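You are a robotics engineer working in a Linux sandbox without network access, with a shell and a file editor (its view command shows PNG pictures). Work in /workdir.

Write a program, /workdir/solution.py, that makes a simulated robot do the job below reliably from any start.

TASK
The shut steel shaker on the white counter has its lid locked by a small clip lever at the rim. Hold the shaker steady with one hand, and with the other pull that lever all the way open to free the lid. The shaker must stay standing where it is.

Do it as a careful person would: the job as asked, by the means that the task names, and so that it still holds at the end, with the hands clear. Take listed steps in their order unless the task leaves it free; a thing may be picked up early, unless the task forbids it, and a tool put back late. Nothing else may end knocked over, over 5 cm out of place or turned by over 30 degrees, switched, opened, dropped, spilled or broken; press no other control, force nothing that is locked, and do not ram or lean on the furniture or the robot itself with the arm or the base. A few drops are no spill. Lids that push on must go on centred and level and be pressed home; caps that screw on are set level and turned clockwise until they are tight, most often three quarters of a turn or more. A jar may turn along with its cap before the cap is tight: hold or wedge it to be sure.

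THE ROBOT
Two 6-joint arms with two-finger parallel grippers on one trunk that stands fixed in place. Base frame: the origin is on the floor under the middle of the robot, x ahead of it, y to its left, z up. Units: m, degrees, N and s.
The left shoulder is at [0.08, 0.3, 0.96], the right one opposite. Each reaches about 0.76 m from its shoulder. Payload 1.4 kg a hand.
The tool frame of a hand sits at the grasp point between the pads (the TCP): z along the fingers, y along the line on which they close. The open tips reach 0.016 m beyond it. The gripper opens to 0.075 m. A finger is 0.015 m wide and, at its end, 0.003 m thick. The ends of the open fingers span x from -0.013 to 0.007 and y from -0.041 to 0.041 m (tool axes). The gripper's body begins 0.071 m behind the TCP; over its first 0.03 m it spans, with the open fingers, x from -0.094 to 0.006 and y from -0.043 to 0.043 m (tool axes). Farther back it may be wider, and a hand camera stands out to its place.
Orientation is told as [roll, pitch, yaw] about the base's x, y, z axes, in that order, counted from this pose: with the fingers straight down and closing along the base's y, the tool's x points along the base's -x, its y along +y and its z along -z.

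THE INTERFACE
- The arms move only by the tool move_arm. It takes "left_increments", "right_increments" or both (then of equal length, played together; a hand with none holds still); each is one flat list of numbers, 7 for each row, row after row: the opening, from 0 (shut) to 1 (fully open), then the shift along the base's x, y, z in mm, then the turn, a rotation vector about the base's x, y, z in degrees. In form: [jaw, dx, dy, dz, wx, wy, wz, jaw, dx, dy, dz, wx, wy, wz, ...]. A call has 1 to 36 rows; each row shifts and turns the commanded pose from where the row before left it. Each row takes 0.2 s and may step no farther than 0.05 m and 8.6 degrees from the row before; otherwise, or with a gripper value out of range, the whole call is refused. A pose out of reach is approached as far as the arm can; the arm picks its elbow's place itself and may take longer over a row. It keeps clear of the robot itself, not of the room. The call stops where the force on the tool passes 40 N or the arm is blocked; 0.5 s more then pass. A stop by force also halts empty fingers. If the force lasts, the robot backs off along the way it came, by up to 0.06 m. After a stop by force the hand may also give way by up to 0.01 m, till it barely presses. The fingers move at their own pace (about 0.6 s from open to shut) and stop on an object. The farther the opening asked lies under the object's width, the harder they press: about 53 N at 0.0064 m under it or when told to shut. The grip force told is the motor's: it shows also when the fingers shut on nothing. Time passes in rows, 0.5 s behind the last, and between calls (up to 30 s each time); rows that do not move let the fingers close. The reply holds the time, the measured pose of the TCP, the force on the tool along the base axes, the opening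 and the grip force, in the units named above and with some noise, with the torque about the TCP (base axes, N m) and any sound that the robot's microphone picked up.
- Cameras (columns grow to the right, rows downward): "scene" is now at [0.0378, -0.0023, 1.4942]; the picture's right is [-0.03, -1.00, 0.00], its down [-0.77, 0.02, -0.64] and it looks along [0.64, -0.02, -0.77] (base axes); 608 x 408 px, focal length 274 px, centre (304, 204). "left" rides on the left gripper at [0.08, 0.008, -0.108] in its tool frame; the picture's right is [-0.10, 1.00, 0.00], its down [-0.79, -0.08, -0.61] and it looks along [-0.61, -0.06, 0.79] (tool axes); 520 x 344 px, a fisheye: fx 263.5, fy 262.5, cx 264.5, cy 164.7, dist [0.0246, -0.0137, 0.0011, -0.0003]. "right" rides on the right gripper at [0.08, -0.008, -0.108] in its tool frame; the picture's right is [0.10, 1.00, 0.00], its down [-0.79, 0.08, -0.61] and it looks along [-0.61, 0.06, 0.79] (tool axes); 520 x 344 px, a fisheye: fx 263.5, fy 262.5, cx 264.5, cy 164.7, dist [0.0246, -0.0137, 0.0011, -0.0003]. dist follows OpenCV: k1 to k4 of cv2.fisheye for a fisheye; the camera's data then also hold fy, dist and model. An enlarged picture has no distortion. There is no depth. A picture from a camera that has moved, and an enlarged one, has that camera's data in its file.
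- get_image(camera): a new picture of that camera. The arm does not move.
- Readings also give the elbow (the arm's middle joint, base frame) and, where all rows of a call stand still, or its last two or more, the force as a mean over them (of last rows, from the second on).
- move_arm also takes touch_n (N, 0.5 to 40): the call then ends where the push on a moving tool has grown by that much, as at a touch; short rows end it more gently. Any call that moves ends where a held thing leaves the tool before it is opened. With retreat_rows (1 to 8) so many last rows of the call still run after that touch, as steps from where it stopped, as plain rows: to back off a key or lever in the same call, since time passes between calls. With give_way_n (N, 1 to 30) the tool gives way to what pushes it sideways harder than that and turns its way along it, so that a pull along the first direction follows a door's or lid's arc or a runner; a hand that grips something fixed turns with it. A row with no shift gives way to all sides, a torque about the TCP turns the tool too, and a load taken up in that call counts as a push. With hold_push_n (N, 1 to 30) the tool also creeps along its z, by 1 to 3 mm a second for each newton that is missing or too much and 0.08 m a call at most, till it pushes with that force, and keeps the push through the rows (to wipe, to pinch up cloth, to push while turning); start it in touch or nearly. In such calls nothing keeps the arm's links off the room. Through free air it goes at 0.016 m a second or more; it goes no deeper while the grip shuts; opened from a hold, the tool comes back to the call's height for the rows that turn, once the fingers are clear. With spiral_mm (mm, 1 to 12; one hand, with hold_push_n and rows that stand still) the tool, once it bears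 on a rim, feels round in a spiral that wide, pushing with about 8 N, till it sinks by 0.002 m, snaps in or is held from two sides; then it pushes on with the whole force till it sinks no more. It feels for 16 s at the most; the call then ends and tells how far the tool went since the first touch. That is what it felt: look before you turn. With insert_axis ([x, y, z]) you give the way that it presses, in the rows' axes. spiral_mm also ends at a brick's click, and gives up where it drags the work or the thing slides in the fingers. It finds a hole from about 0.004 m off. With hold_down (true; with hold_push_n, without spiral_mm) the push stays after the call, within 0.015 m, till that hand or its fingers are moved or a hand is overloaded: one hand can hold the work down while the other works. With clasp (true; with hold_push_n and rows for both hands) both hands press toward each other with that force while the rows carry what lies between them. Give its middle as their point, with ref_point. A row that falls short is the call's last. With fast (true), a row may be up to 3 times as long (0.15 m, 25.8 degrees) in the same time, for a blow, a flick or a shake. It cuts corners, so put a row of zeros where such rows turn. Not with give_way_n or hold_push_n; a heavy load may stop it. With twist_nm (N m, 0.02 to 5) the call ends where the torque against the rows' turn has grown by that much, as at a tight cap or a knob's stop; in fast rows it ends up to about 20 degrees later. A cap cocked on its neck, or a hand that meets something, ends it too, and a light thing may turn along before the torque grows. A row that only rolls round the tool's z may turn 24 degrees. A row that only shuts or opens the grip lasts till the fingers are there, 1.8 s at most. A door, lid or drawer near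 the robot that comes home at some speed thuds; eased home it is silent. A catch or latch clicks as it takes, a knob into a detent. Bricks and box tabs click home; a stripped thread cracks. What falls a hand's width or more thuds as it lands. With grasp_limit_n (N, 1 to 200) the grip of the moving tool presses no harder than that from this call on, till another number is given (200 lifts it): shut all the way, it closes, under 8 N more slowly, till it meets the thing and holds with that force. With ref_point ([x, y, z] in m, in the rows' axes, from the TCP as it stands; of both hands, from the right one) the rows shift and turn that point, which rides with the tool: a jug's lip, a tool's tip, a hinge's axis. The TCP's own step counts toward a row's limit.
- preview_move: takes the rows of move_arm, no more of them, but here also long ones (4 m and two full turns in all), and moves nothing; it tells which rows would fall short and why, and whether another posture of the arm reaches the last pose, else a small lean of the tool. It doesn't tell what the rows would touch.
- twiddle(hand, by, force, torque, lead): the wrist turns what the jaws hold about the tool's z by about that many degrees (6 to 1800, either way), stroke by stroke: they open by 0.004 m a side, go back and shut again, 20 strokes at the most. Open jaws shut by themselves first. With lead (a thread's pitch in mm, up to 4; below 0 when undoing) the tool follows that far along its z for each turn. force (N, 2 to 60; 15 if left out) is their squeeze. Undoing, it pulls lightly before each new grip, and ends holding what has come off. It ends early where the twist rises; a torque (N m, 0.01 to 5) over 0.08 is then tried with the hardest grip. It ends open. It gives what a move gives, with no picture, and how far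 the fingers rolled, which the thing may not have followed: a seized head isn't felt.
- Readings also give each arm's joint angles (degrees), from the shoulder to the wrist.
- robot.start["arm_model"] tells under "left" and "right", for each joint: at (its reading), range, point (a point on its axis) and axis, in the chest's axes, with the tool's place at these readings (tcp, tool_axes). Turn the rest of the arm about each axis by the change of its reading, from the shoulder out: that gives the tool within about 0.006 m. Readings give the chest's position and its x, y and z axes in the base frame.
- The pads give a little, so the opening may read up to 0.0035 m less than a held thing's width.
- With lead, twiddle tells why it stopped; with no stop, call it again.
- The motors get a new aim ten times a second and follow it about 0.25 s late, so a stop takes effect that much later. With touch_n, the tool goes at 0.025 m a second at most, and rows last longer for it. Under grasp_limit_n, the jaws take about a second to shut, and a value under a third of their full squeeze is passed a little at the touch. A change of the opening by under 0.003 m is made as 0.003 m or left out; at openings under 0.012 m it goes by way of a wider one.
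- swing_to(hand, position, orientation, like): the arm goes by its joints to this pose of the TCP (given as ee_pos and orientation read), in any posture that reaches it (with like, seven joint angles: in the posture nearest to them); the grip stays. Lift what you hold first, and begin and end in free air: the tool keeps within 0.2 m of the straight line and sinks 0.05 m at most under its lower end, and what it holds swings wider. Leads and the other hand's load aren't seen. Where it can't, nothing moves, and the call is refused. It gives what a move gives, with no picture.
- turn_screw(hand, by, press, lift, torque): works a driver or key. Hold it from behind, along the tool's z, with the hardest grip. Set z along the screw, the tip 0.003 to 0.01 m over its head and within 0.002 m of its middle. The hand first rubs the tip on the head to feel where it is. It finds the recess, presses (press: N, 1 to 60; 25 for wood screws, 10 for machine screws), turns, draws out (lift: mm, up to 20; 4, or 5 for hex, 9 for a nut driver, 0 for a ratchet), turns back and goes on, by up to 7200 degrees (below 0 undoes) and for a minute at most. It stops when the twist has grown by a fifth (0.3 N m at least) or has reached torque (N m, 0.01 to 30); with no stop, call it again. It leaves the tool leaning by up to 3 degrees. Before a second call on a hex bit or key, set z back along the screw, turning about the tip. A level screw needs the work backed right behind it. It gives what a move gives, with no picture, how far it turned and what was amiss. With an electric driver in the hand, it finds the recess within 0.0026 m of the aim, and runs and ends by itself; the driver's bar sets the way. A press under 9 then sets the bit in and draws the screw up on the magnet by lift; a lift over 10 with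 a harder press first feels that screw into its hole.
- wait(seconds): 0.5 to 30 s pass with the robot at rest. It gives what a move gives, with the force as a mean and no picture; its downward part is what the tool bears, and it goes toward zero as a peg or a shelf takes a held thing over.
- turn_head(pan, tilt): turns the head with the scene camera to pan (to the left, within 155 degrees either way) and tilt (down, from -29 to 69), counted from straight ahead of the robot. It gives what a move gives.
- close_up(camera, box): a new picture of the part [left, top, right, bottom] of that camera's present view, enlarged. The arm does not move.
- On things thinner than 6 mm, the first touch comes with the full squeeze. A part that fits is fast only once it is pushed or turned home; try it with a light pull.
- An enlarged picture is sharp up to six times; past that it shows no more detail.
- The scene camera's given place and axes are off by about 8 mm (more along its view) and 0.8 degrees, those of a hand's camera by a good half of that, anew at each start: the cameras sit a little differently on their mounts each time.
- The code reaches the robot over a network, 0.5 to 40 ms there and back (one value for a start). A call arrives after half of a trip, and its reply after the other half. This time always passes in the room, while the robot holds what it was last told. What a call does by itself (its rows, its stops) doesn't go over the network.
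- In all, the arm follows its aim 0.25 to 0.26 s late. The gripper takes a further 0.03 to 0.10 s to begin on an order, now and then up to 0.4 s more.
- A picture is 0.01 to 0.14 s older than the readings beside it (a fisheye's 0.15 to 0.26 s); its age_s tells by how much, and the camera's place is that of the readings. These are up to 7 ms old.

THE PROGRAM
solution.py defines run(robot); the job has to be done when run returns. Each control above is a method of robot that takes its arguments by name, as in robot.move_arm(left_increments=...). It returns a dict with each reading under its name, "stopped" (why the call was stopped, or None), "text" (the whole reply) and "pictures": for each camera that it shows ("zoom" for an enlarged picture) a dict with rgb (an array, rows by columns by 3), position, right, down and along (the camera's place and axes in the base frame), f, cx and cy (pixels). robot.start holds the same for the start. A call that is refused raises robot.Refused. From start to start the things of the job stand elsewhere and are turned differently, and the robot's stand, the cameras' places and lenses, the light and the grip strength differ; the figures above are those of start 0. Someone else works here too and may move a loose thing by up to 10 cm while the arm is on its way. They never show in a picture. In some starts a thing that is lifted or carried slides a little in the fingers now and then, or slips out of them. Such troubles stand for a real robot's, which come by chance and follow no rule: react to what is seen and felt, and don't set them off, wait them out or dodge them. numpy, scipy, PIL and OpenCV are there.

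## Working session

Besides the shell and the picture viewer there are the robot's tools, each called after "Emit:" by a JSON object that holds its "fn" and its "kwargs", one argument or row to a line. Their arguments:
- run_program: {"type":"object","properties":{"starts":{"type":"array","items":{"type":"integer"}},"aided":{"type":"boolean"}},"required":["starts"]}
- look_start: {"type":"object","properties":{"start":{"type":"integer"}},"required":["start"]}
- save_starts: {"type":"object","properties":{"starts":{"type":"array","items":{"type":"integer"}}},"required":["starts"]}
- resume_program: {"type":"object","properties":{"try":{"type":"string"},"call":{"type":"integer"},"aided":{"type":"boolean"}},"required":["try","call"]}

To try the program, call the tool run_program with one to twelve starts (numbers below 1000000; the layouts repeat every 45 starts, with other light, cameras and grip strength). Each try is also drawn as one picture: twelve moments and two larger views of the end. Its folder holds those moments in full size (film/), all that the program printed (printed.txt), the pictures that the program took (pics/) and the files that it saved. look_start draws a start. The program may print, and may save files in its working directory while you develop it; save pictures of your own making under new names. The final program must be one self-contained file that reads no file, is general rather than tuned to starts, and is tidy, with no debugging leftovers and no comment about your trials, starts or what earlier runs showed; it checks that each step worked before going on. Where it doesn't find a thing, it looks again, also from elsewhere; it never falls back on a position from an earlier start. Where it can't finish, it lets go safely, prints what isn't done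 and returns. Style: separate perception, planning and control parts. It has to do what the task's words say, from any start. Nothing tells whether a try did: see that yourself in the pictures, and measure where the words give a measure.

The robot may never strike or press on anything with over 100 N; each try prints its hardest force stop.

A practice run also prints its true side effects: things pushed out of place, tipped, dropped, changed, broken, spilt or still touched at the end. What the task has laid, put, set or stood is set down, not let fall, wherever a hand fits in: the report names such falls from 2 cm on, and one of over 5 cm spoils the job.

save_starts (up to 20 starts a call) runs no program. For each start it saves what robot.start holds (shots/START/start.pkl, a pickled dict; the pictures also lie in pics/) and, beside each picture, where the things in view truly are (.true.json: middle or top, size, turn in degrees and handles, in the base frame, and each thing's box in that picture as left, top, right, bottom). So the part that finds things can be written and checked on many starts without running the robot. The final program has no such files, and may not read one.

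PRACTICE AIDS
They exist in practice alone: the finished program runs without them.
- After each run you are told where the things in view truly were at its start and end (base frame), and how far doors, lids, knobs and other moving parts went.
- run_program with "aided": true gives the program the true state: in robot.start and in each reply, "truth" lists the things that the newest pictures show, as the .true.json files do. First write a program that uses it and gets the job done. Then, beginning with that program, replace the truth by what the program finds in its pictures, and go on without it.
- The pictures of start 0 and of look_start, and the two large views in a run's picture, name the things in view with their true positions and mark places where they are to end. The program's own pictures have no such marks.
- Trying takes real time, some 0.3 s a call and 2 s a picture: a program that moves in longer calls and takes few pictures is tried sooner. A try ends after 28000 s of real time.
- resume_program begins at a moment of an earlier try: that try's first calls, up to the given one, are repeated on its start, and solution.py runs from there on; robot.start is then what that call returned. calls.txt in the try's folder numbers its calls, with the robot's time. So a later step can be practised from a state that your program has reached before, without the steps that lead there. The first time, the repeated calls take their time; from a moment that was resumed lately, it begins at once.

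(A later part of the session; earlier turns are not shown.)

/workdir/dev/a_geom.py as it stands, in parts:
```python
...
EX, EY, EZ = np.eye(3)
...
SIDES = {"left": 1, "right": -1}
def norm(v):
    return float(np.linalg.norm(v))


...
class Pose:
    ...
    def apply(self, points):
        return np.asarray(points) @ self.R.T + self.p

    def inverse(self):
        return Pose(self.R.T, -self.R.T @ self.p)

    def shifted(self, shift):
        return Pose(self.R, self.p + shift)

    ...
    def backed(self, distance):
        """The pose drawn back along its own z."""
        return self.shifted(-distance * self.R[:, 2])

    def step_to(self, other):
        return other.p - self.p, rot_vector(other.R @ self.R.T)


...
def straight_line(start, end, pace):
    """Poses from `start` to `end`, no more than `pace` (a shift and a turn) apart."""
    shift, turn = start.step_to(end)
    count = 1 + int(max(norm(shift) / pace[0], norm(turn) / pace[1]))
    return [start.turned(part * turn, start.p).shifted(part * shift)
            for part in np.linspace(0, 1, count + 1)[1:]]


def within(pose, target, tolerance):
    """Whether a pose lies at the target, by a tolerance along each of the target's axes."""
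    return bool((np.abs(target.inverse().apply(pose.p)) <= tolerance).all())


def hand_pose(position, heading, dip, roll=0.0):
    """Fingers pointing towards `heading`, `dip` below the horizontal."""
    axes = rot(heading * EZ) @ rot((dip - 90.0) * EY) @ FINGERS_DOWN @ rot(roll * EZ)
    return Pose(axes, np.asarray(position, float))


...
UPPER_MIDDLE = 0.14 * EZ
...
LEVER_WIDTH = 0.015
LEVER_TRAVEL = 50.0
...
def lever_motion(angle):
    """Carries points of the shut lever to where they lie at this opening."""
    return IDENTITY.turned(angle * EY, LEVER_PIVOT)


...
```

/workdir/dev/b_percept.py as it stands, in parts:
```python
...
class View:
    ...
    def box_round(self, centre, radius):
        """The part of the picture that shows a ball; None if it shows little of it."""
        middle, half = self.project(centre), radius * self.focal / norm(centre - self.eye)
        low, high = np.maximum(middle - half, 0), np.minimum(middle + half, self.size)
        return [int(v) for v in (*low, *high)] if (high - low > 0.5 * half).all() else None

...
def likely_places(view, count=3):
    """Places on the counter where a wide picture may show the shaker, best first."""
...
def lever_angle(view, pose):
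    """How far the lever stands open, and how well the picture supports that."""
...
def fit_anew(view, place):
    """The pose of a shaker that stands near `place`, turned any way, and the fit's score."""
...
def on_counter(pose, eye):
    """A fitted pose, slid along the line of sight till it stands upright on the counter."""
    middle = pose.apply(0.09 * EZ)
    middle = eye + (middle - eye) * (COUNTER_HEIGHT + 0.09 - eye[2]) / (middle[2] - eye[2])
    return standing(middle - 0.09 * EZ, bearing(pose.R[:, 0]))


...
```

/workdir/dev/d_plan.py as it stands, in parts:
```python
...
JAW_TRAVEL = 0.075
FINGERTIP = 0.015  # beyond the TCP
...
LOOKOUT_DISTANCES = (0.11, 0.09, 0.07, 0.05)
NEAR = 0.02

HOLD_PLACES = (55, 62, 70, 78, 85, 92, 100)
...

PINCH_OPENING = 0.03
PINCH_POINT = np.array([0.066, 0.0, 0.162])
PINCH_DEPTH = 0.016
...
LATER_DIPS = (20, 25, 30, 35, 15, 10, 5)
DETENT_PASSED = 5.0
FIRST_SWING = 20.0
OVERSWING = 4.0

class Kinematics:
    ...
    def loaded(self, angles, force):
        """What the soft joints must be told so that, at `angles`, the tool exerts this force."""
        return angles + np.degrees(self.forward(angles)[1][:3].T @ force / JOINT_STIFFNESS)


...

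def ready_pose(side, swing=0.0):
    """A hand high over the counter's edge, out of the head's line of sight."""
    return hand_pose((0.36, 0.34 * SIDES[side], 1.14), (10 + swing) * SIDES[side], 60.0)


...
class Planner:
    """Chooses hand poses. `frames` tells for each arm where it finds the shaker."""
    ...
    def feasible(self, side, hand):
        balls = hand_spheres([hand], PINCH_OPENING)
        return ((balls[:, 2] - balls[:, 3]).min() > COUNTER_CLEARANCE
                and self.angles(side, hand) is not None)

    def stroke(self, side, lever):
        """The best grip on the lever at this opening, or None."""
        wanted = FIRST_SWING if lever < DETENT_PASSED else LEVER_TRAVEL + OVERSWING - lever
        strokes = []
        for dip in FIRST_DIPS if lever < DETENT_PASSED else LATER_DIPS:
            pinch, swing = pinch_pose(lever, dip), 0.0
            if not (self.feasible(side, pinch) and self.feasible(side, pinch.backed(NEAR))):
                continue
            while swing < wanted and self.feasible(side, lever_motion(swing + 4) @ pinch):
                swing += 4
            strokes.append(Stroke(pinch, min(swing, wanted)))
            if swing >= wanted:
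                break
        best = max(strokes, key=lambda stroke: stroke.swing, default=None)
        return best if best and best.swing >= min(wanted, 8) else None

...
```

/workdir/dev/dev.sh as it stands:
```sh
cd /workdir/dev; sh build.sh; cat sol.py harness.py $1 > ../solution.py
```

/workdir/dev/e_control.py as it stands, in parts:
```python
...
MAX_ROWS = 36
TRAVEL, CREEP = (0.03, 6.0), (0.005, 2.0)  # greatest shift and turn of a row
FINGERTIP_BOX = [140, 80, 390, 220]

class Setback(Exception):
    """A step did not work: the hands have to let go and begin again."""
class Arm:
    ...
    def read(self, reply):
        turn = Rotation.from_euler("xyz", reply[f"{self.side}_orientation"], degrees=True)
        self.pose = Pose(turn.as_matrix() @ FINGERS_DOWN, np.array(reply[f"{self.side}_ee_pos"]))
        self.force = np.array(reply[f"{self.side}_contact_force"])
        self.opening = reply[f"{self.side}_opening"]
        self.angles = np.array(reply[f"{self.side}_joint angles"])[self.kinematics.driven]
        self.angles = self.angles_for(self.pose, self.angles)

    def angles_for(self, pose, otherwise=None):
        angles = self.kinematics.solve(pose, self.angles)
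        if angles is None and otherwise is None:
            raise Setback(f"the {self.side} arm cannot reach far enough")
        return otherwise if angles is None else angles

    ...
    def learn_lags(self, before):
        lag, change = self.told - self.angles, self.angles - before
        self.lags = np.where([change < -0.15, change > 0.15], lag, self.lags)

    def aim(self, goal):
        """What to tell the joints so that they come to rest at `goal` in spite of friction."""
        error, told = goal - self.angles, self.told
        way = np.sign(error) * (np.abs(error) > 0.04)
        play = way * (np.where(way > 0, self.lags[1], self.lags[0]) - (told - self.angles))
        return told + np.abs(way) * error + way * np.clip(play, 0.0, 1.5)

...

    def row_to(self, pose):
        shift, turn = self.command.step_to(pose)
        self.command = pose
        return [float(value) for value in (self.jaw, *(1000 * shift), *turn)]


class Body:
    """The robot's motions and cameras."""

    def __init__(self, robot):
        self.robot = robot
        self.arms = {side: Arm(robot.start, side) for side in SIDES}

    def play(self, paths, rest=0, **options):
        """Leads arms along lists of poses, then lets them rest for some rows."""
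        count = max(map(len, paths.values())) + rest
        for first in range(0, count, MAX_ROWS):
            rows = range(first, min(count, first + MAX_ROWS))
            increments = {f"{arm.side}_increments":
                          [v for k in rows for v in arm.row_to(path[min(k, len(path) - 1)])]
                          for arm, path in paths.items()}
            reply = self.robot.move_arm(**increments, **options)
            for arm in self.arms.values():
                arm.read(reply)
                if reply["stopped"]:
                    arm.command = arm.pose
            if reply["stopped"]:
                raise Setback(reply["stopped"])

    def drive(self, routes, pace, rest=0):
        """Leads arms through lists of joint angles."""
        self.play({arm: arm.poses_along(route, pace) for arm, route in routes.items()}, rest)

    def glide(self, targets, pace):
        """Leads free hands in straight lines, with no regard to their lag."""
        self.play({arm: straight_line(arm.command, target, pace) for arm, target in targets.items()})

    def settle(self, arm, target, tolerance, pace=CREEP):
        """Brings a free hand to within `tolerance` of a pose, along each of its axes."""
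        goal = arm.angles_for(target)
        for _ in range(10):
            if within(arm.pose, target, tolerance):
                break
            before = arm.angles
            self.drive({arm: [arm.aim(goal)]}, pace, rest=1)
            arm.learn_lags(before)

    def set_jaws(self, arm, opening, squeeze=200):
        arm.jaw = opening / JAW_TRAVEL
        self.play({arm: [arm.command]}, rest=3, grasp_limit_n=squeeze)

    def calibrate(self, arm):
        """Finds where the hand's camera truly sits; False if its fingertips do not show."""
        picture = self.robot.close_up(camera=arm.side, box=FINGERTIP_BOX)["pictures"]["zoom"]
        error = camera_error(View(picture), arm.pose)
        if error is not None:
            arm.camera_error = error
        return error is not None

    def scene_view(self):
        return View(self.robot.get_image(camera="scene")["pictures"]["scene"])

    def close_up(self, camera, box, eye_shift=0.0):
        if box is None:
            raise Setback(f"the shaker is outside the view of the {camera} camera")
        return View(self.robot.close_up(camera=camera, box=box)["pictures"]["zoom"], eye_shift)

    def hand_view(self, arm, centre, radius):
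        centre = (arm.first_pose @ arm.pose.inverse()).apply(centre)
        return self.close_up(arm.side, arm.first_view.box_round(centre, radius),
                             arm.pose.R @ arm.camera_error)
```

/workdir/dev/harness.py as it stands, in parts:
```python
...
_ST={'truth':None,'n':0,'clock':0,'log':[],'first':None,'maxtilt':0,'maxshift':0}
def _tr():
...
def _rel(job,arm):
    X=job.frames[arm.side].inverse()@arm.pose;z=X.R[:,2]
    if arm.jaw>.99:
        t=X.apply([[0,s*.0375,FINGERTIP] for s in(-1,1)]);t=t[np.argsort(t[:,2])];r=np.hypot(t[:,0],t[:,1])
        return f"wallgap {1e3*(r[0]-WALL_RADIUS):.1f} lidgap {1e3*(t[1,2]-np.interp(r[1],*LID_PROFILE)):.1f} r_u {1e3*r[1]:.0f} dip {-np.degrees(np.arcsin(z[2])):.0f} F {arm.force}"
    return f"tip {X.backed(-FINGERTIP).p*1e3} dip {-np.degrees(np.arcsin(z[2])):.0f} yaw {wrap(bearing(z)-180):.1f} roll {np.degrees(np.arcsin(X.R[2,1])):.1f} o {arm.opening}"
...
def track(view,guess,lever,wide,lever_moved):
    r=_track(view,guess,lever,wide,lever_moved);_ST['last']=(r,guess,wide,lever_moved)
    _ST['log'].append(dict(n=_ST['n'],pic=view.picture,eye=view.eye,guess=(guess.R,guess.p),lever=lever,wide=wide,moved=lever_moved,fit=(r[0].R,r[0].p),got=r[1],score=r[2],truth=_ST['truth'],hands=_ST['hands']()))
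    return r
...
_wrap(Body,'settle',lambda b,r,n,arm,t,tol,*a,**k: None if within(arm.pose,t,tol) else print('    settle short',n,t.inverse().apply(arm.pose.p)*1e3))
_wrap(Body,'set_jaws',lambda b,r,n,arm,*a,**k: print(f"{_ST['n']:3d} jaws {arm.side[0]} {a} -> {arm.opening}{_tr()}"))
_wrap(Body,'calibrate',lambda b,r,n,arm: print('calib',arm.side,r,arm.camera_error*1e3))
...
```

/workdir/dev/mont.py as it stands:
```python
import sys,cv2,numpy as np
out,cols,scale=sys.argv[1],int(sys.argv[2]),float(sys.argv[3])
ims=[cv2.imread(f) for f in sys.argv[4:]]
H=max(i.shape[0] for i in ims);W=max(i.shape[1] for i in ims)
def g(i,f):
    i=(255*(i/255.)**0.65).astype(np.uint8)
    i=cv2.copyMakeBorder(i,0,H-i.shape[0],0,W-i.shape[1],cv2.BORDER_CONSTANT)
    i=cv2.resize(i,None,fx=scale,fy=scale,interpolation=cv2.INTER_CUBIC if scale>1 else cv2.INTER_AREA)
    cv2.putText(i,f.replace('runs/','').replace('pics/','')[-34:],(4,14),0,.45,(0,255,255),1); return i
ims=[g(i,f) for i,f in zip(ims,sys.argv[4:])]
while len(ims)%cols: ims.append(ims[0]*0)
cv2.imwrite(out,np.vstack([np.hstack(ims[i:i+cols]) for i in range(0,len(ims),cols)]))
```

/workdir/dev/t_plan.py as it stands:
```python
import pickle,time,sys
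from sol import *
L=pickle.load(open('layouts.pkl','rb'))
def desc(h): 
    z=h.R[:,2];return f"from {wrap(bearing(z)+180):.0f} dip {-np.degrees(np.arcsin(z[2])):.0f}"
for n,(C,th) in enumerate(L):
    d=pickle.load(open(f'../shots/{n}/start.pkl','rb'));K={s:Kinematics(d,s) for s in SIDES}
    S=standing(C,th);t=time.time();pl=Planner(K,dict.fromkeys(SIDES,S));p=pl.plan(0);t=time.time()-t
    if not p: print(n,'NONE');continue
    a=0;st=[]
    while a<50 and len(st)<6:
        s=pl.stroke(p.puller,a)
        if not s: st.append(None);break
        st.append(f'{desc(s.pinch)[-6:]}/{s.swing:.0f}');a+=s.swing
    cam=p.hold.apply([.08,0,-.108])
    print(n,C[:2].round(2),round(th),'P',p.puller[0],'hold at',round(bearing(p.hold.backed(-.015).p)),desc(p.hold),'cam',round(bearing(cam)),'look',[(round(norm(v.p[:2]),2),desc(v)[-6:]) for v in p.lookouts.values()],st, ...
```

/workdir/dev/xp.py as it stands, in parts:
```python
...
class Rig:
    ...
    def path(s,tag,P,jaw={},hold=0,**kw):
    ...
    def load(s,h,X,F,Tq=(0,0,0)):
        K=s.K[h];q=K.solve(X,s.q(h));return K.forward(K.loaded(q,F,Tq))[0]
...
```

```bash
cd /workdir; ls runs/017_start0 runs/017_start0/film | head -60; ls runs/017_start0/pics | tr '\n' ' '; python3 -c "
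import pickle
L=pickle.load(open('dev/layouts.pkl','rb'))
print(type(L)); 
for k in (L if isinstance(L,dict) else range(len(L))): print(k, L[k])
" | head -50
```

```text
runs/017_start0:
calls.txt
film
film.png
looks.pkl
pics
printed.txt
solution.py

runs/017_start0/film:
00_0s.png
01_10s.png
02_18s.png
03_32s.png
04_44s.png
05_49s.png
06_62s.png
07_67s.png
08_81s.png
09_92s.png
10_98s.png
11_103s.png
000_left.json 000_left.png 000_right.json 000_right.png 000_scene.json 000_scene.png 003_zoom.json 003_zoom.png 004_zoom.json 004_zoom.png 005_scene.json 005_scene.png 006_zoom.json 006_zoom.png 009_zoom.json 009_zoom.png 010_zoom.json 010_zoom.png 012_zoom.json 012_zoom.png 015_zoom.json 015_zoom.png 017_zoom.json 017_zoom.png 020_zoom.json 020_zoom.png 024_zoom.json 024_zoom.png 027_zoom.json 027_zoom.png 029_zoom.json 029_zoom.png 033_zoom.json 033_zoom.png 036_zoom.json 036_zoom.png 041_zoom.json 041_zoom.png 045_zoom.json 045_zoom.png 050_zoom.json 050_zoom.png 056_zoom.json 056_zoom.png 060_zoom.json 060_zoom.png 062_zoom.json 062_zoom.png 065_zoom.json 065_zoom.png 069_zoom.json 069_zoom.png 079_scene.json 079_scene.png 080_zoom.json 080_zoom.png <class 'list'>
0 (array([ 0.56327616, -0.07763965,  0.9       ]), np.float64(136.21887523513132))
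1 (array([0.48663808, 0.1062683 , 0.9       ]), np.float64(111.16125981682828))
2 (array([0.63427941, 0.00136857, 0.9       ]), np.float64(118.88658176691071))
3 (array([ 0.53359833, -0.2453465 ,  0.9       ]), np.float64(155.7460802756834))
4 (array([ 0.62571621, -0.03712418,  0.9       ]), np.float64(198.0723221489595))
5 (array([ 0.47167099, -0.11423018,  0.9       ]), np.float64(125.60453398043312))
6 (array([0.60163965, 0.02427616, 0.9       ]), np.float64(226.2188752351313))
7 (array([ 0.64870316, -0.1413207 ,  0.9       ]), np.float64(189.18054195762616))
8 (array([ 0.67474816, -0.08879102,  0.9       ]), np.float64(120.66892664971493))
9 (array([0.61083574, 0.11377256, 0.9       ]), np.float64(219.73230287195574))
10 (array([0.40174816, 0.15020898, 0.9       ]), np.float64(120.66892664971493))
11 (array([0.49474816, 0.20279102, 0.9       ]), np.float64(239.33107335028507))
12 (array([ 0.60359833, -0.0163465 ,  0.9       ]), np.float64(155.7460802756834))
13 (array([ 0.70041721, -0.08023989,  0.9       ]), np.float64(237.26477372789242))
14 (array([ 0.4739849, -0.1443717,  0.9      ]), np.float64(208.10626982080186))
15 (array([ 0.60008427, -0.04245484,  0.9       ]), np.float64(254.99507961713977))
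16 (array([ 0.63367852, -0.03242306,  0.9       ]), np.float64(194.45242825109298))
17 (array([ 0.74351195, -0.00132663,  0.9       ]), np.float64(132.15786211634435))
18 (array([ 0.55236551, -0.13644615,  0.9       ]), np.float64(251.38430799266894))
19 (array([0.52678128, 0.09571131, 0.9       ]), np.float64(143.59122543222765))
20 (array([0.56693816, 0.03116118, 0.9       ]), np.float64(131.34777721969368))
21 (array([ 0.55838155, -0.0281251 ,  0.9       ]), np.float64(252.47443162627712))
22 (array([0.56107924, 0.00980565, 0.9       ]), np.float64(227.0309142368531))
23 (array([ 0.5988749 , -0.00861845,  0.9       ]), np.float64(197.52556837372288))
24 (array([ 0.5045034 , -0.17015647,  0.9       ]), np.float64(109.88516511385545))
25 (array([ 0.63307579, -0.11873123,  0.9       ]), np.float64(163.19130837379313))
26 (array([0.62403255, 0.07405259, 0.9       ]), np.float64(257.221266811594))
27 (array([0.61509567, 0.06157401, 0.9       ]), np.float64(145.99250758026773))
28 (array([0.53054653, 0.19810991, 0.9       ]), np.float64(201.69510946079689))
29 (array([0.65093816, 0.10416118, 0.9       ]), np.float64(131.34777721969368))
30 (array([0.58116556, 0.02710664, 0.9       ]), np.float64(209.886526940424))
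31 (array([0.51430234, 0.00774186, 0.9       ]), np.float64(176.56636963754949))
32 (array([ 0.50913002, -0.107587  ,  0.9       ]), np.float64(185.71059313749964))
33 (array([0.47910328, 0.02055186, 0.9       ]), np.float64(140.71059313749964))
34 (array([ 0.60932668, -0.01402217,  0.9       ]), np.float64(207.33235949216768))
35 (array([ 0.49426721, -0.2902013 ,  0.9       ]), np.float64(184.0041729407094))
36 (array([ 0.46216159, -0.07621689,  0.9       ]), np.float64(211.9447527762034))
37 (array([ 0.70778612, -0.11285059,  0.9       ]), np.float64(188.61564818416412))
38 (array([0.57724723, 0.00194211, 0.9       ]), np.float64(127.67359333983045))
39 (array([0.54208558, 0.11176807, 0.9       ]), np.float64(157.02727866917132))
40 (array([0.54339915, 0.07930393, 0.9       ]), np.float64(150.61098853367966))
41 (array([0.60973123, 0.03907579, 0.9       ]), np.float64(253.19130837379313))
42 (array([0.71639299, 0.02020324, 0.9       ]), np.float64(155.22485943116808))
43 (array([ 0.61554636, -0.03954726,  0.9       ]), np.float64(116.82198120158151))
44 (array([0.48726721, 0.0367987 , 0.9       ]), np.float64(184.0041729407094))
```

View /workdir/runs/017_start0/film.png

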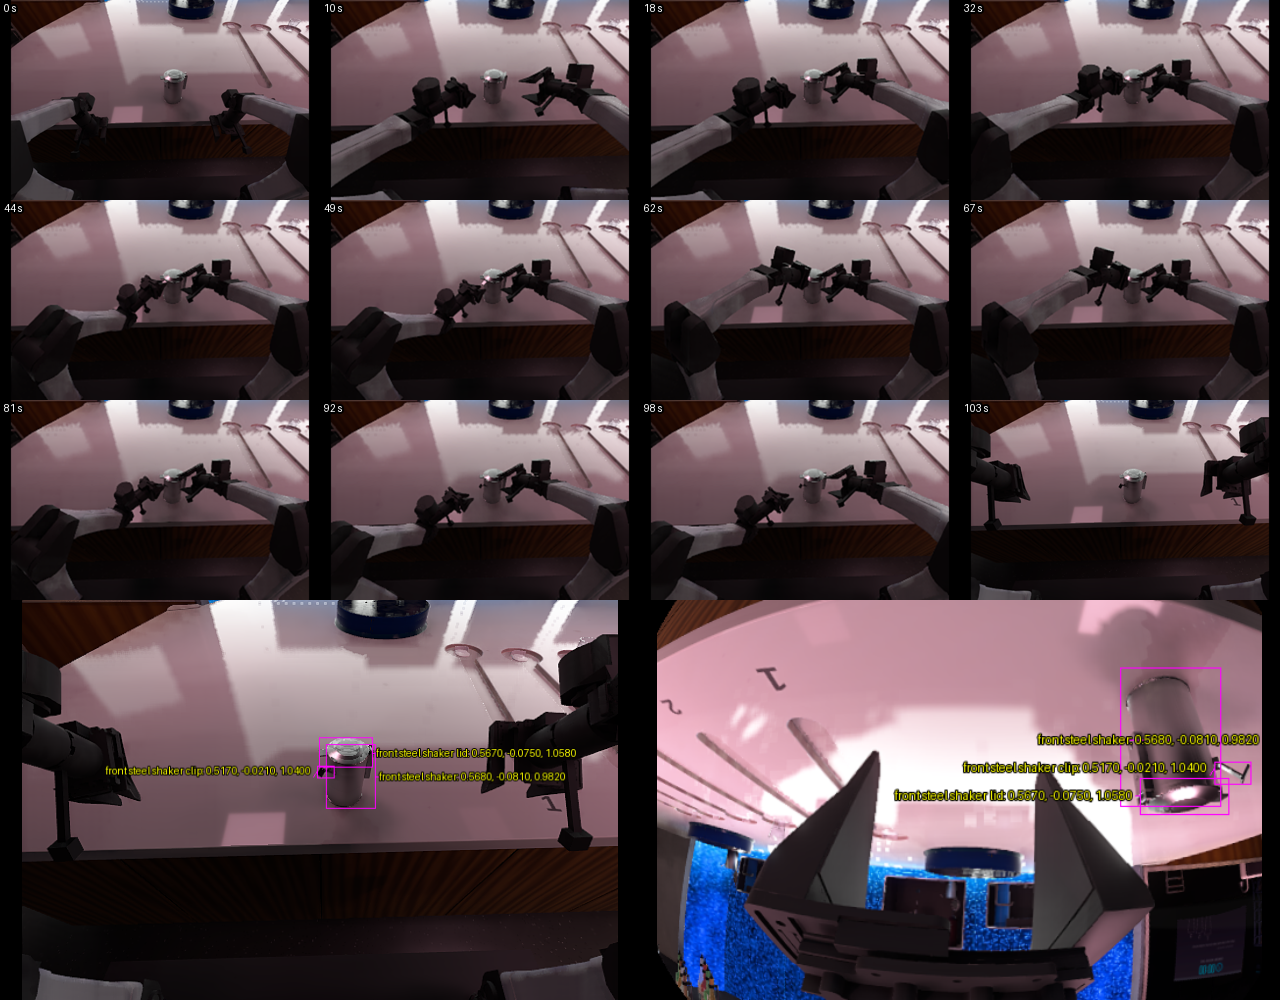

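```bash
cd /workdir/runs/017_start0/pics; python3 ../../../dev/mont.py /tmp/m.png 4 0.6 020_zoom.png 029_zoom.png 036_zoom.png 041_zoom.png 045_zoom.png 056_zoom.png 065_zoom.png 069_zoom.png
```

```text
(no output)
```

View /tmp/m.png

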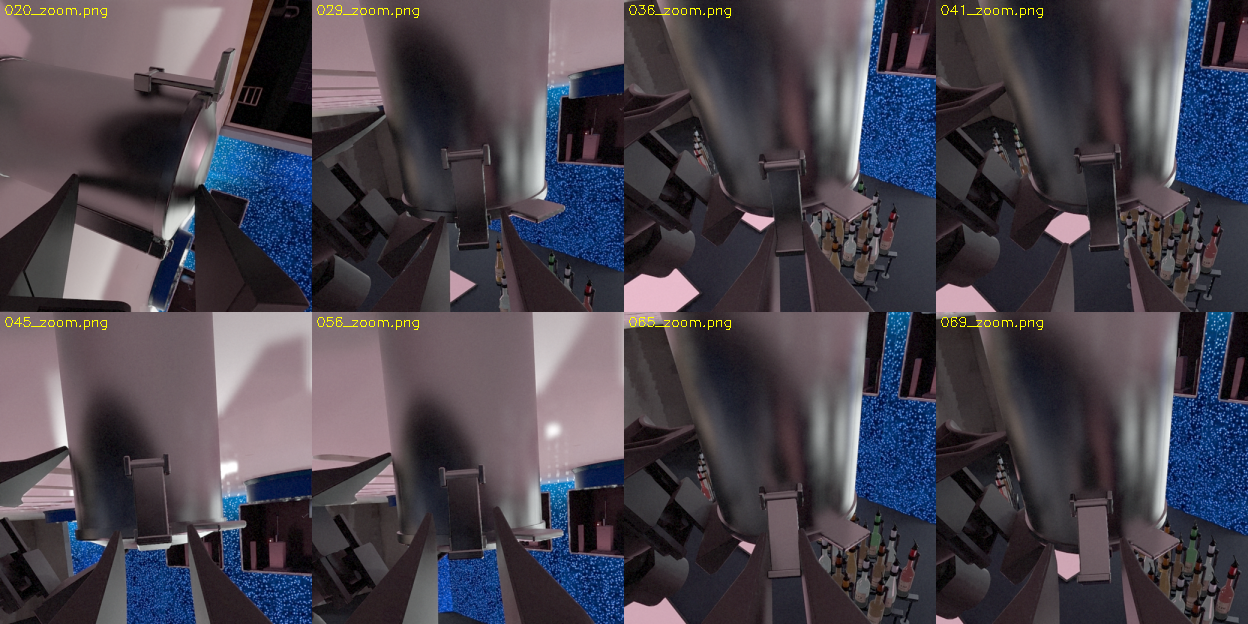

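```bash
cd /workdir/dev; cp f_job.py old_f_job_017.txt; python3 - <<'EOF'
import re
s=open('e_control.py').read()
old=s[s.index("    def play(self"):s.index("    def drive(self")]
new='''    def play(self, paths, rest=0, **options):
        """Leads arms along lists of poses, then lets them rest for some rows."""
        count = max(map(len, paths.values())) + rest
        for first in range(0, count, MAX_ROWS):
            rows = range(first, min(count, first + MAX_ROWS))
            parts = {arm: [path[min(k, len(path) - 1)] for k in rows] for arm, path in paths.items()}
            increments = {f"{arm.side}_increments": arm.rows(part) for arm, part in parts.items()}
            reply = self.robot.move_arm(**increments, **options)
            for arm in self.arms.values():
                arm.read(reply)
                arm.command = arm.pose if reply["stopped"] else parts.get(arm, [arm.command])[-1]
            if reply["stopped"]:
                raise Setback(reply["stopped"])

'''
s=s.replace(old,new)
old=s[s.index("    def row_to(self"):s.index("class Body:")]
new='''    def rows(self, poses):
        """The increments that lead the command through these poses."""
        steps = (last.step_to(pose) for last, pose in zip([self.command, *poses], poses))
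        return [float(v) for shift, turn in steps for v in (self.jaw, *(1000 * shift), *turn)]


'''
s=s.replace(old,new)
old=s[s.index("    def settle(self"):s.index("    def set_jaws(self")]
new='''    def settle(self, arm, target, tolerance, pace=CREEP):
        """Brings a free hand straight to within `tolerance` of a pose, along each of its axes."""
        for _ in range(10):
            if within(arm.pose, target, tolerance):
                break
            before, line = arm.angles, straight_line(arm.pose, target, STATION_SPACING)
            self.drive({arm: [arm.aim(arm.angles_for(pose)) for pose in line]}, pace, rest=1)
            arm.learn_lags(before)

'''
s=s.replace(old,new)
s=s.replace('''TRAVEL, CREEP = (0.03, 6.0), (0.005, 2.0)  # greatest shift and turn of a row
''','''TRAVEL, STEADY, CREEP = (0.03, 6.0), (0.01, 3.0), (0.005, 2.0)  # greatest shift and turn of a row
STATION_SPACING = (0.04, 8.0)
''')
open('e_control.py','w').write(s)

s=open('d_plan.py').read()
s=s.replace("PINCH_OPENING = 0.03\n","PINCH_OPENING = 0.035\n").replace("DETENT_PASSED = 5.0","DETENT_PASSED = 7.0").replace("OVERSWING = 4.0","OVERSWING = 6.0")
open('d_plan.py','w').write(s)
EOF
cat > f_job.py <<'EOF'
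# ---------------------------------------------------------------------------
# The job
# ---------------------------------------------------------------------------

ATTEMPTS = 6
GRIPS = 8
HEAD_TURNS = ((0, 45), (20, 48), (-20, 48), (0, 60))
SCENE_SCORE, HAND_SCORE = 0.16, 0.13  # least scores of a fit that is to be believed
ROUGH = (0.01, 0.01, 0.01)  # tolerances along the tool's axes
COARSE = (0.004, 0.003, 0.003)
FINE = (0.0025, 0.0015, 0.0008)
HOLD_TOLERANCE = (0.015, 0.008, 0.008)
PRESS = 7.0  # N on the lid
HOLD_OPENING = JAW_TRAVEL - 0.008  # closing this far seats the lower fingertip on the wall
FULL_SQUEEZE, SOFT_SQUEEZE = 200, 35  # N; the soft grip slips at the lever's stop
SWING_STEP = 14.0
LEVER_OPEN, LEVER_NEARLY_OPEN = LEVER_TRAVEL - 2, LEVER_TRAVEL - 6


class Job:
    def __init__(self, robot):
        self.body = Body(robot)
        self.arms = self.body.arms
        self.frames = {}  # the shaker's pose in the terms of each arm's own readings
        self.planner = Planner({side: arm.kinematics for side, arm in self.arms.items()}, self.frames)
        self.holder = self.puller = None  # arms that are close to the shaker
        self.lever, self.lever_touched, self.opened = 0.0, False, False

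    def get_ready(self):
        """Lifts the hands over the counter and calibrates their cameras."""
        self.body.glide({arm: lifted_pose(side) for side, arm in self.arms.items()}, TRAVEL)
        pending = list(self.arms.values())
        for swing in (0, 20, -20):
            if pending:
                self.body.drive({arm: [arm.angles_for(ready_pose(arm.side, swing))]
                                 for arm in pending}, TRAVEL, rest=1)
                pending = [arm for arm in pending if not self.body.calibrate(arm)]

    def survey(self):
        """The shaker's pose and its lever's angle, as the head sees them."""
        for turn in (None, *HEAD_TURNS):
            if turn:
                self.body.robot.turn_head(pan=turn[0], tilt=turn[1])
            wide = self.body.scene_view()
            for place in likely_places(wide):
                view = self.body.close_up("scene", wide.box_round(place + 0.09 * EZ, 0.13))
                pose, score = fit_anew(view, place)
                if score > SCENE_SCORE:
                    return on_counter(pose, view.eye), lever_angle(view, pose)[0]
        raise Setback("the shaker was not found")

    def look(self, arm, wide=False):
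        """Finds the shaker anew with a hand's camera, near where that arm expects it."""
        guess = self.frames[arm.side]
        view = self.body.hand_view(arm, guess.apply(0.125 * EZ), 0.095)
        pose, lever, score = track(view, guess, self.lever, wide, self.lever_touched)
        shift = norm(pose.apply(UPPER_MIDDLE) - guess.apply(UPPER_MIDDLE))
        if score < HAND_SCORE or shift > (0.05 if wide else 0.02):
            raise Setback(f"the {arm.side} hand does not see the shaker where it was")
        self.frames[arm.side], self.lever = pose, lever

    def place(self, arm, hand, tolerance, pace=CREEP):
        """Brings a hand to a pose in the shaker's frame, and looks from there."""
        self.body.settle(arm, self.frames[arm.side] @ hand, tolerance, pace)
        self.look(arm)

    def is_at(self, arm, hand, tolerance):
        return within(arm.pose, self.frames[arm.side] @ hand, tolerance)

    def travel(self, goals):
        """Takes both hands to poses in the base frame, clear of the shaker."""
        self.body.drive({arm: self.planner.route(side, arm.angles, arm.angles_for(goals[side]))
                         for side, arm in self.arms.items()}, TRAVEL, rest=1)

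    def make_plan(self, pullers=tuple(SIDES)):
        plan = self.planner.plan(self.lever, pullers)
        if plan is None:
            raise Setback("the shaker is out of reach")
        return plan

    def approach(self, shaker):
        """Brings both hands to where they see the shaker, and plans by what they see."""
        self.frames.update(dict.fromkeys(SIDES, shaker))
        plan = self.make_plan()
        self.arms[plan.holder].jaw = 1.0
        self.arms[plan.puller].jaw = PINCH_OPENING / JAW_TRAVEL
        self.travel({side: shaker @ lookout for side, lookout in plan.lookouts.items()})
        for arm in self.arms.values():
            self.look(arm, wide=True)
        return self.make_plan([plan.puller])

    def hold(self, plan):
        """Presses one fingertip on the lid and seats the other against the wall."""
        arm = self.holder = self.arms[plan.holder]
        hover = plan.hold.shifted(0.005 * EZ)
        self.place(arm, hover.backed(0.05), COARSE, TRAVEL)
        self.place(arm, hover.backed(NEAR), COARSE)
        self.place(arm, hover.backed(0.002), (0.002, 0.002, 0.001))
        goal = arm.aim(arm.angles_for(self.frames[arm.side] @ plan.hold))
        self.body.drive({arm: [arm.kinematics.loaded(goal, -PRESS * EZ)]}, STEADY, rest=2)
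        self.body.set_jaws(arm, HOLD_OPENING)
        self.look(arm)
        self.check_hold(plan)

    def check_hold(self, plan):
        """The holding hand is told to go far lower: only the lid keeps it at its place."""
        if not self.is_at(self.holder, plan.hold, HOLD_TOLERANCE):
            raise Setback("the holding hand does not rest on the shaker")

    def next_stroke(self):
        stroke = self.planner.stroke(self.puller.side, self.lever)
        if stroke is None:
            raise Setback("the lever is out of reach")
        return stroke

    def pinch(self, depth):
        """Closes the jaws on the lever's sides; returns the stroke that is possible from there."""
        self.place(self.puller, self.next_stroke().pinch.backed(CLEAR), COARSE, (0.015, 5.0))
        stroke = self.next_stroke()
        self.place(self.puller, stroke.pinch.backed(NEAR), COARSE)
        hand = stroke.pinch.backed(-depth)
        for _ in range(2):
            self.place(self.puller, hand, FINE)
            if self.is_at(self.puller, hand, 1.5 * np.array(FINE)):
                break
        self.lever_touched = True
        self.body.set_jaws(self.puller, 0.0,
                           FULL_SQUEEZE if self.lever < DETENT_PASSED else SOFT_SQUEEZE)
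        return stroke

    def swing(self, angle):
        """Turns the hand, and the lever with it, about the lever's pivot."""
        arm, frame = self.puller, self.frames[self.puller.side]
        hand = frame.inverse() @ arm.pose
        route = [arm.aim(arm.angles_for(frame @ lever_motion(part) @ hand))
                 for part in np.linspace(0, angle, 2 + int(angle / 3))[1:]]
        self.body.drive({arm: route}, CREEP, rest=2)
        self.look(arm)

    def pull(self, plan, stroke):
        """Swings the pinched lever step by step, for as long as it follows."""
        steps = int(np.ceil(stroke.swing / SWING_STEP))
        for _ in range(steps):
            self.check_hold(plan)
            before = self.lever
            self.swing(stroke.swing / steps)
            if self.lever < before + 0.3 * stroke.swing / steps:
                break

    def back_off(self, arm, distance, pace=CREEP):
        self.body.settle(arm, arm.pose.backed(distance), ROUGH, pace)

    def open_lever(self, plan):
        """Grips and swings, again and again, till the lever stands at its stop."""
        arm = self.puller = self.arms[plan.puller]
        self.place(arm, self.next_stroke().pinch.backed(0.06), COARSE, TRAVEL)
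        depth = 0.0
        for _ in range(GRIPS):
            stroke = self.pinch(depth)
            before, gripped = self.lever, abs(arm.opening - LEVER_WIDTH) < 0.0025
            if gripped:
                self.pull(plan, stroke)
                depth = depth + 0.001 if self.lever < DETENT_PASSED else 0.0
            elif arm.opening > LEVER_WIDTH:
                depth -= 0.0015
            self.body.set_jaws(arm, PINCH_OPENING)
            self.back_off(arm, CLEAR)
            self.look(arm)
            pulled_again = gripped and min(before, self.lever) >= LEVER_NEARLY_OPEN
            if self.lever >= LEVER_OPEN or pulled_again:
                return
        raise Setback("the lever does not open")

    def withdraw(self):
        """Lets go, the lever first, and takes both hands well away."""
        if arm := self.puller:
            self.body.set_jaws(arm, PINCH_OPENING)
            self.back_off(arm, CLEAR, STEADY)
            self.puller = None
        if arm := self.holder:
            self.body.set_jaws(arm, JAW_TRAVEL)
            lifted = arm.angles_for(arm.pose.shifted(0.008 * EZ).backed(0.003), arm.angles)
            self.body.drive({arm: [lifted + arm.lags.mean(0)]}, STEADY, rest=1)
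            self.back_off(arm, 2 * CLEAR, STEADY)
            self.holder = None
        if self.frames:
            self.travel({side: ready_pose(side) for side in SIDES})

    def attempt(self):
        """Does what is left to do; True once the head sees that nothing is left."""
        self.withdraw()
        shaker, lever = self.survey()
        if self.opened and lever >= LEVER_NEARLY_OPEN:
            return True
        self.opened = False
        plan = self.approach(shaker)
        self.hold(plan)
        self.open_lever(plan)
        self.opened = True
        return False

    def run(self):
        self.get_ready()
        for _ in range(ATTEMPTS):
            try:
                if self.attempt():
                    print("Done: the lever is open and the shaker stands.")
                    return
            except (Setback, self.body.robot.Refused) as trouble:
                print(f"Beginning again: {trouble}")
        self.withdraw()
        print("Not done: the lever is not known to be open.")


def run(robot):
    Job(robot).run()
EOF
python3 - <<'EOF'
s=open('/workdir/dev/d_plan.py').read()
s=s.replace("NEAR = 0.02\n","NEAR, CLEAR = 0.018, 0.035  # distances from which a hand closes in, and may turn\n")
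s=s.replace('''def ready_pose(''','''def lifted_pose(side):
    """A hand higher than the counter, but still short of it."""
    return hand_pose((0.28, 0.34 * SIDES[side], 1.04), 0.0, 82.0)


def ready_pose(''')
s=s.replace("self.feasible(side, pinch.backed(NEAR))","self.feasible(side, pinch.backed(CLEAR))")
open('/workdir/dev/d_plan.py','w').write(s)
s=open('/workdir/dev/harness.py').read()
s=s.replace("if arm.jaw>.99:\n        t=X.apply([[0,s*.0375,FINGERTIP]","if arm.jaw>.8:\n        t=X.apply([[0,s*arm.opening/2,FINGERTIP]")
s=s.replace("f\"{_ST['n']:3d} jaws {arm.side[0]} {a} -> {arm.opening}{_tr()}\"","f\"{_ST['n']:3d} jaws {arm.side[0]} {a} -> {arm.opening} F {arm.force}{_tr()}\"")
open('/workdir/dev/harness.py','w').write(s)
EOF
cat > x_hold.py <<'EOF'
def experiment(robot):
    job=Job(robot);job.get_ready();shaker,_=job.survey();plan=job.approach(shaker);job.hold(plan)
    r=robot.wait(seconds=1);print(r['text'])
EOF
sh dev.sh x_hold.py; python3 t_plan.py | tail -50
```

```text
0 [ 0.56 -0.08] 136 P l hold at 85 from 85 dip 25 cam 56 look [(0.15, 'dip 25'), (0.18, 'dip 10')] ['dip 10/20', 'dip 30/36'] q [  9.  13. 106.  -0.  61.  75.] 0.1s
1 [0.49 0.11] 111 P l hold at 85 from 85 dip 25 cam 56 look [(0.15, 'dip 25'), (0.18, 'dip 14')] ['dip 14/20', 'dip 35/36'] q [ 51.  15. 104.   1. 121. 107.] 0.1s
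2 [0.63 0.  ] 119 P l hold at 85 from 85 dip 25 cam 56 look [(0.15, 'dip 25'), (0.18, 'dip 10')] ['dip 10/20', 'dip 30/36'] q [24. 26. 90. -1. 90. 90.] 0.1s
3 [ 0.53 -0.25] 156 P l hold at 85 from 85 dip 25 cam 56 look [(0.11, 'dip 25'), (0.18, 'dip 10')] ['dip 10/20', 'dip 25/32'] q [-19.  32.  72.  55.  27.  24.] 0.8s
4 [ 0.63 -0.04] 198 P r hold at -85 from -85 dip 25 cam -56 look [(0.15, 'dip 25'), (0.18, 'dip 10')] ['dip 10/20', 'dip 30/36'] q [14. 57. 35. 36. 44. 61.] 0.4s
5 [ 0.47 -0.11] 126 P l hold at 85 from 85 dip 25 cam 56 look [(0.15, 'dip 25'), (0.18, 'dip 10')] ['dip 10/20', 'dip 30/36'] q [ 10. -14. 133.  -3.  71.  81.] 0.1s
6 [0.6  0.02] 226 P r hold at -85 from -85 dip 25 cam -56 look [(0.15, 'dip 25'), (0.18, 'dip 10')] ['dip 10/20', 'dip 30/36'] q [16. 22. 95.  0. 69. 80.] 0.1s
7 [ 0.65 -0.14] 189 P r hold at -55 from -55 dip 25 cam -26 look [(0.15, 'dip 25'), (0.18, 'dip 10')] ['dip 10/20', 'dip 30/36'] q [29. 54. 42. 20. 75. 83.] 0.2s
8 [ 0.67 -0.09] 121 P l hold at 85 from 85 dip 25 cam 56 look [(0.15, 'dip 25'), (0.18, 'dip 10')] ['dip 10/20', 'dip 20/28', 'dip 20/8'] q [11. 29. 85.  2. 76. 84.] 0.1s
9 [0.61 0.11] 220 P r hold at -85 from -85 dip 25 cam -56 look [(0.15, 'dip 25'), (0.18, 'dip 10')] ['dip 10/20', 'dip 30/36'] q [ 2. 25. 89.  9. 51. 68.] 0.2s
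10 [0.4  0.15] 121 P l hold at 85 from 85 dip 25 cam 56 look [(0.15, 'dip 25'), (0.15, 'dip 24')] ['dip 14/20', 'dip 35/36'] q [ 61.  10. 110.   0. 121. 107.] 0.1s
11 [0.49 0.2 ] 239 P r hold at -85 from -85 dip 25 cam -56 look [(0.15, 'dip 25'), (0.18, 'dip 10')] ['dip 10/20', 'dip 30/36'] q [ -6. -11. 131.  -1.  62.  75.] 0.1s
12 [ 0.6  -0.02] 156 P l hold at 85 from 85 dip 25 cam 56 look [(0.15, 'dip 25'), (0.18, 'dip 10')] ['dip 10/20', 'dip 30/36'] q [10. 38. 69. 20. 46. 63.] 0.5s
13 [ 0.7  -0.08] 237 P r hold at -85 from -85 dip 25 cam -56 look [(0.15, 'dip 25'), (0.18, 'dip 10')] ['dip 10/20', 'dip 25/32'] q [27. 51. 48. 16. 89. 90.] 0.1s
14 [ 0.47 -0.14] 208 P r hold at -85 from -85 dip 25 cam -56 look [(0.15, 'dip 25'), (0.18, 'dip 10')] ['dip 10/20', 'dip 30/36'] q [37. 21. 96. -1. 72. 81.] 0.1s
15 [ 0.6  -0.04] 255 P r hold at -85 from -85 dip 25 cam -56 look [(0.15, 'dip 25'), (0.18, 'dip 10')] ['dip 10/20', 'dip 25/32'] q [ 37.  24.  92.   2. 114. 102.] 0.1s
16 [ 0.63 -0.03] 194 P r hold at -78 from -78 dip 25 cam -49 look [(0.15, 'dip 25'), (0.18, 'dip 10')] ['dip 10/20', 'dip 30/36'] q [14. 53. 41. 31. 47. 64.] 0.3s
17 [ 0.74 -0.  ] 132 P l hold at 78 from 78 dip 25 cam 49 look [(0.15, 'dip 25'), (0.18, 'dip 10')] ['dip 10/20', 'dip 15/24', 'dip 20/12'] q [17. 57. 37. 22. 78. 84.] 0.1s
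18 [ 0.55 -0.14] 251 P r hold at -85 from -85 dip 25 cam -56 look [(0.15, 'dip 25'), (0.14, 'dip 18')] ['dip 18/20', 'dip 35/36'] q [ 48.  30.  83.   7. 121. 106.] 0.2s
19 [0.53 0.1 ] 144 P l hold at 85 from 85 dip 25 cam 56 look [(0.15, 'dip 25'), (0.18, 'dip 10')] ['dip 10/20', 'dip 30/36'] q [31. 21. 96. -1. 74. 82.] 0.1s
20 [0.57 0.03] 131 P l hold at 85 from 85 dip 25 cam 56 look [(0.15, 'dip 25'), (0.18, 'dip 10')] ['dip 10/20', 'dip 30/36'] q [ 25.  18. 100.  -3.  80.  85.] 0.1s
21 [ 0.56 -0.03] 252 P r hold at -85 from -85 dip 25 cam -56 look [(0.15, 'dip 25'), (0.18, 'dip 10')] ['dip 10/20', 'dip 30/36'] q [ 38.  15. 104.  -2. 113. 101.] 0.1s
22 [0.56 0.01] 227 P r hold at -85 from -85 dip 25 cam -56 look [(0.15, 'dip 25'), (0.18, 'dip 10')] ['dip 10/20', 'dip 30/36'] q [ 20.  14. 105.  -3.  74.  82.] 0.1s
23 [ 0.6  -0.01] 198 P r hold at -85 from -85 dip 25 cam -56 look [(0.15, 'dip 25'), (0.18, 'dip 10')] ['dip 10/20', 'dip 30/36'] q [12. 45. 56. 29. 42. 59.] 0.1s
24 [ 0.5  -0.17] 110 P l hold at 85 from 85 dip 25 cam 56 look [(0.15, 'dip 25'), (0.18, 'dip 10')] ['dip 10/20', 'dip 30/36'] q [  8. -14. 134.  -5.  84.  87.] 0.1s
25 [ 0.63 -0.12] 163 P l hold at 78 from 78 dip 25 cam 49 look [(0.15, 'dip 25'), (0.18, 'dip 10')] ['dip 10/20', 'dip 30/36'] q [-2. 47. 50. 38. 36. 51.] 0.8s
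26 [0.62 0.07] 257 P r hold at -85 from -85 dip 25 cam -56 look [(0.15, 'dip 25'), (0.18, 'dip 10')] ['dip 10/20', 'dip 15/24', 'dip 20/12'] q [ 23.  16. 103.  -3. 103.  96.] 0.1s
27 [0.62 0.06] 146 P l hold at 85 from 85 dip 25 cam 56 look [(0.15, 'dip 25'), (0.18, 'dip 10')] ['dip 10/20', 'dip 30/36'] q [21. 37. 71. 10. 63. 76.] 0.1s
28 [0.53 0.2 ] 202 P r hold at -85 from -85 dip 25 cam -56 look [(0.13, 'dip 25'), (0.18, 'dip 10')] ['dip 10/20', 'dip 30/36'] q [-13.  28.  78.  46.  28.  30.] 0.2s
29 [0.65 0.1 ] 131 P l hold at 85 from 85 dip 25 cam 56 look [(0.15, 'dip 25'), (0.18, 'dip 10')] ['dip 10/20', 'dip 30/36'] q [29. 44. 62. 10. 83. 87.] 0.1s
30 [0.58 0.03] 210 P r hold at -85 from -85 dip 25 cam -56 look [(0.15, 'dip 25'), (0.18, 'dip 10')] ['dip 10/20', 'dip 30/36'] q [11. 27. 86. 10. 51. 68.] 1.0s
31 [0.51 0.01] 177 P l hold at 85 from 85 dip 25 cam 56 look [(0.15, 'dip 25'), (0.18, 'dip 10')] ['dip 10/20', 'dip 30/36'] q [13. 38. 64. 40. 32. 42.] 0.2s
32 [ 0.51 -0.11] 186 P r hold at -85 from -85 dip 25 cam -56 look [(0.15, 'dip 25'), (0.18, 'dip 10')] ['dip 10/20', 'dip 30/36'] q [24. 40. 64. 25. 42. 59.] 0.2s
33 [0.48 0.02] 141 P l hold at 85 from 85 dip 25 cam 56 look [(0.15, 'dip 25'), (0.18, 'dip 10')] ['dip 10/20', 'dip 30/36'] q [ 25.   4. 117.  -5.  72.  81.] 0.1s
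34 [ 0.61 -0.01] 207 P r hold at -85 from -85 dip 25 cam -56 look [(0.15, 'dip 25'), (0.18, 'dip 10')] ['dip 10/20', 'dip 30/36'] q [14. 38. 69. 16. 51. 68.] 1.3s
35 [ 0.49 -0.29] 184 P r hold at -70 from -70 dip 25 cam -41 look [(0.15, 'dip 25'), (0.18, 'dip 10')] ['dip 10/20', 'dip 30/36'] q [45. 56. 39. 22. 71. 81.] 0.1s
36 [ 0.46 -0.08] 212 P r hold at -85 from -85 dip 25 cam -56 look [(0.15, 'dip 25'), (0.18, 'dip 10')] ['dip 10/20', 'dip 30/36'] q [ 31.   9. 111.  -4.  70.  80.] 0.1s
37 [ 0.71 -0.11] 189 P r hold at -55 from -55 dip 16 cam -28 look [(0.16, 'dip 16'), (0.18, 'dip 10')] ['dip 10/20', 'dip 30/36'] q [23. 64. 33. 11. 68. 83.] 0.6s
38 [0.58 0.  ] 128 P l hold at 85 from 85 dip 25 cam 56 look [(0.15, 'dip 25'), (0.18, 'dip 10')] ['dip 10/20', 'dip 30/36'] q [ 23.  17. 103.  -4.  81.  86.] 0.1s
39 [0.54 0.11] 157 P l hold at 85 from 85 dip 25 cam 56 look [(0.15, 'dip 25'), (0.18, 'dip 10')] ['dip 10/20', 'dip 30/36'] q [27. 33. 78.  9. 58. 73.] 0.1s
40 [0.54 0.08] 151 P l hold at 85 from 85 dip 25 cam 56 look [(0.15, 'dip 25'), (0.18, 'dip 10')] ['dip 10/20', 'dip 30/36'] q [25. 26. 88.  4. 63. 76.] 0.1s
41 [0.61 0.04] 253 P r hold at -85 from -85 dip 25 cam -56 look [(0.15, 'dip 25'), (0.18, 'dip 10')] ['dip 10/20', 'dip 25/32'] q [ 26.  16. 103.  -3. 103.  96.] 0.1s
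42 [0.72 0.02] 155 P l hold at 62 from 62 dip 25 cam 33 look [(0.15, 'dip 25'), (0.18, 'dip 10')] ['dip 10/20', 'dip 30/36'] q [17. 54. 43. 20. 72. 81.] 0.1s
43 [ 0.62 -0.04] 117 P l hold at 85 from 85 dip 25 cam 56 look [(0.15, 'dip 25'), (0.18, 'dip 10')] ['dip 10/20', 'dip 30/36'] q [ 21.  18. 100.  -4.  89.  89.] 0.1s
44 [0.49 0.04] 184 P l hold at 85 from 85 dip 25 cam 56 look [(0.13, 'dip 25'), (0.18, 'dip 10')] ['dip 10/20', 'dip 30/36'] q [16. 42. 57. 48. 30. 36.] 0.1s
```

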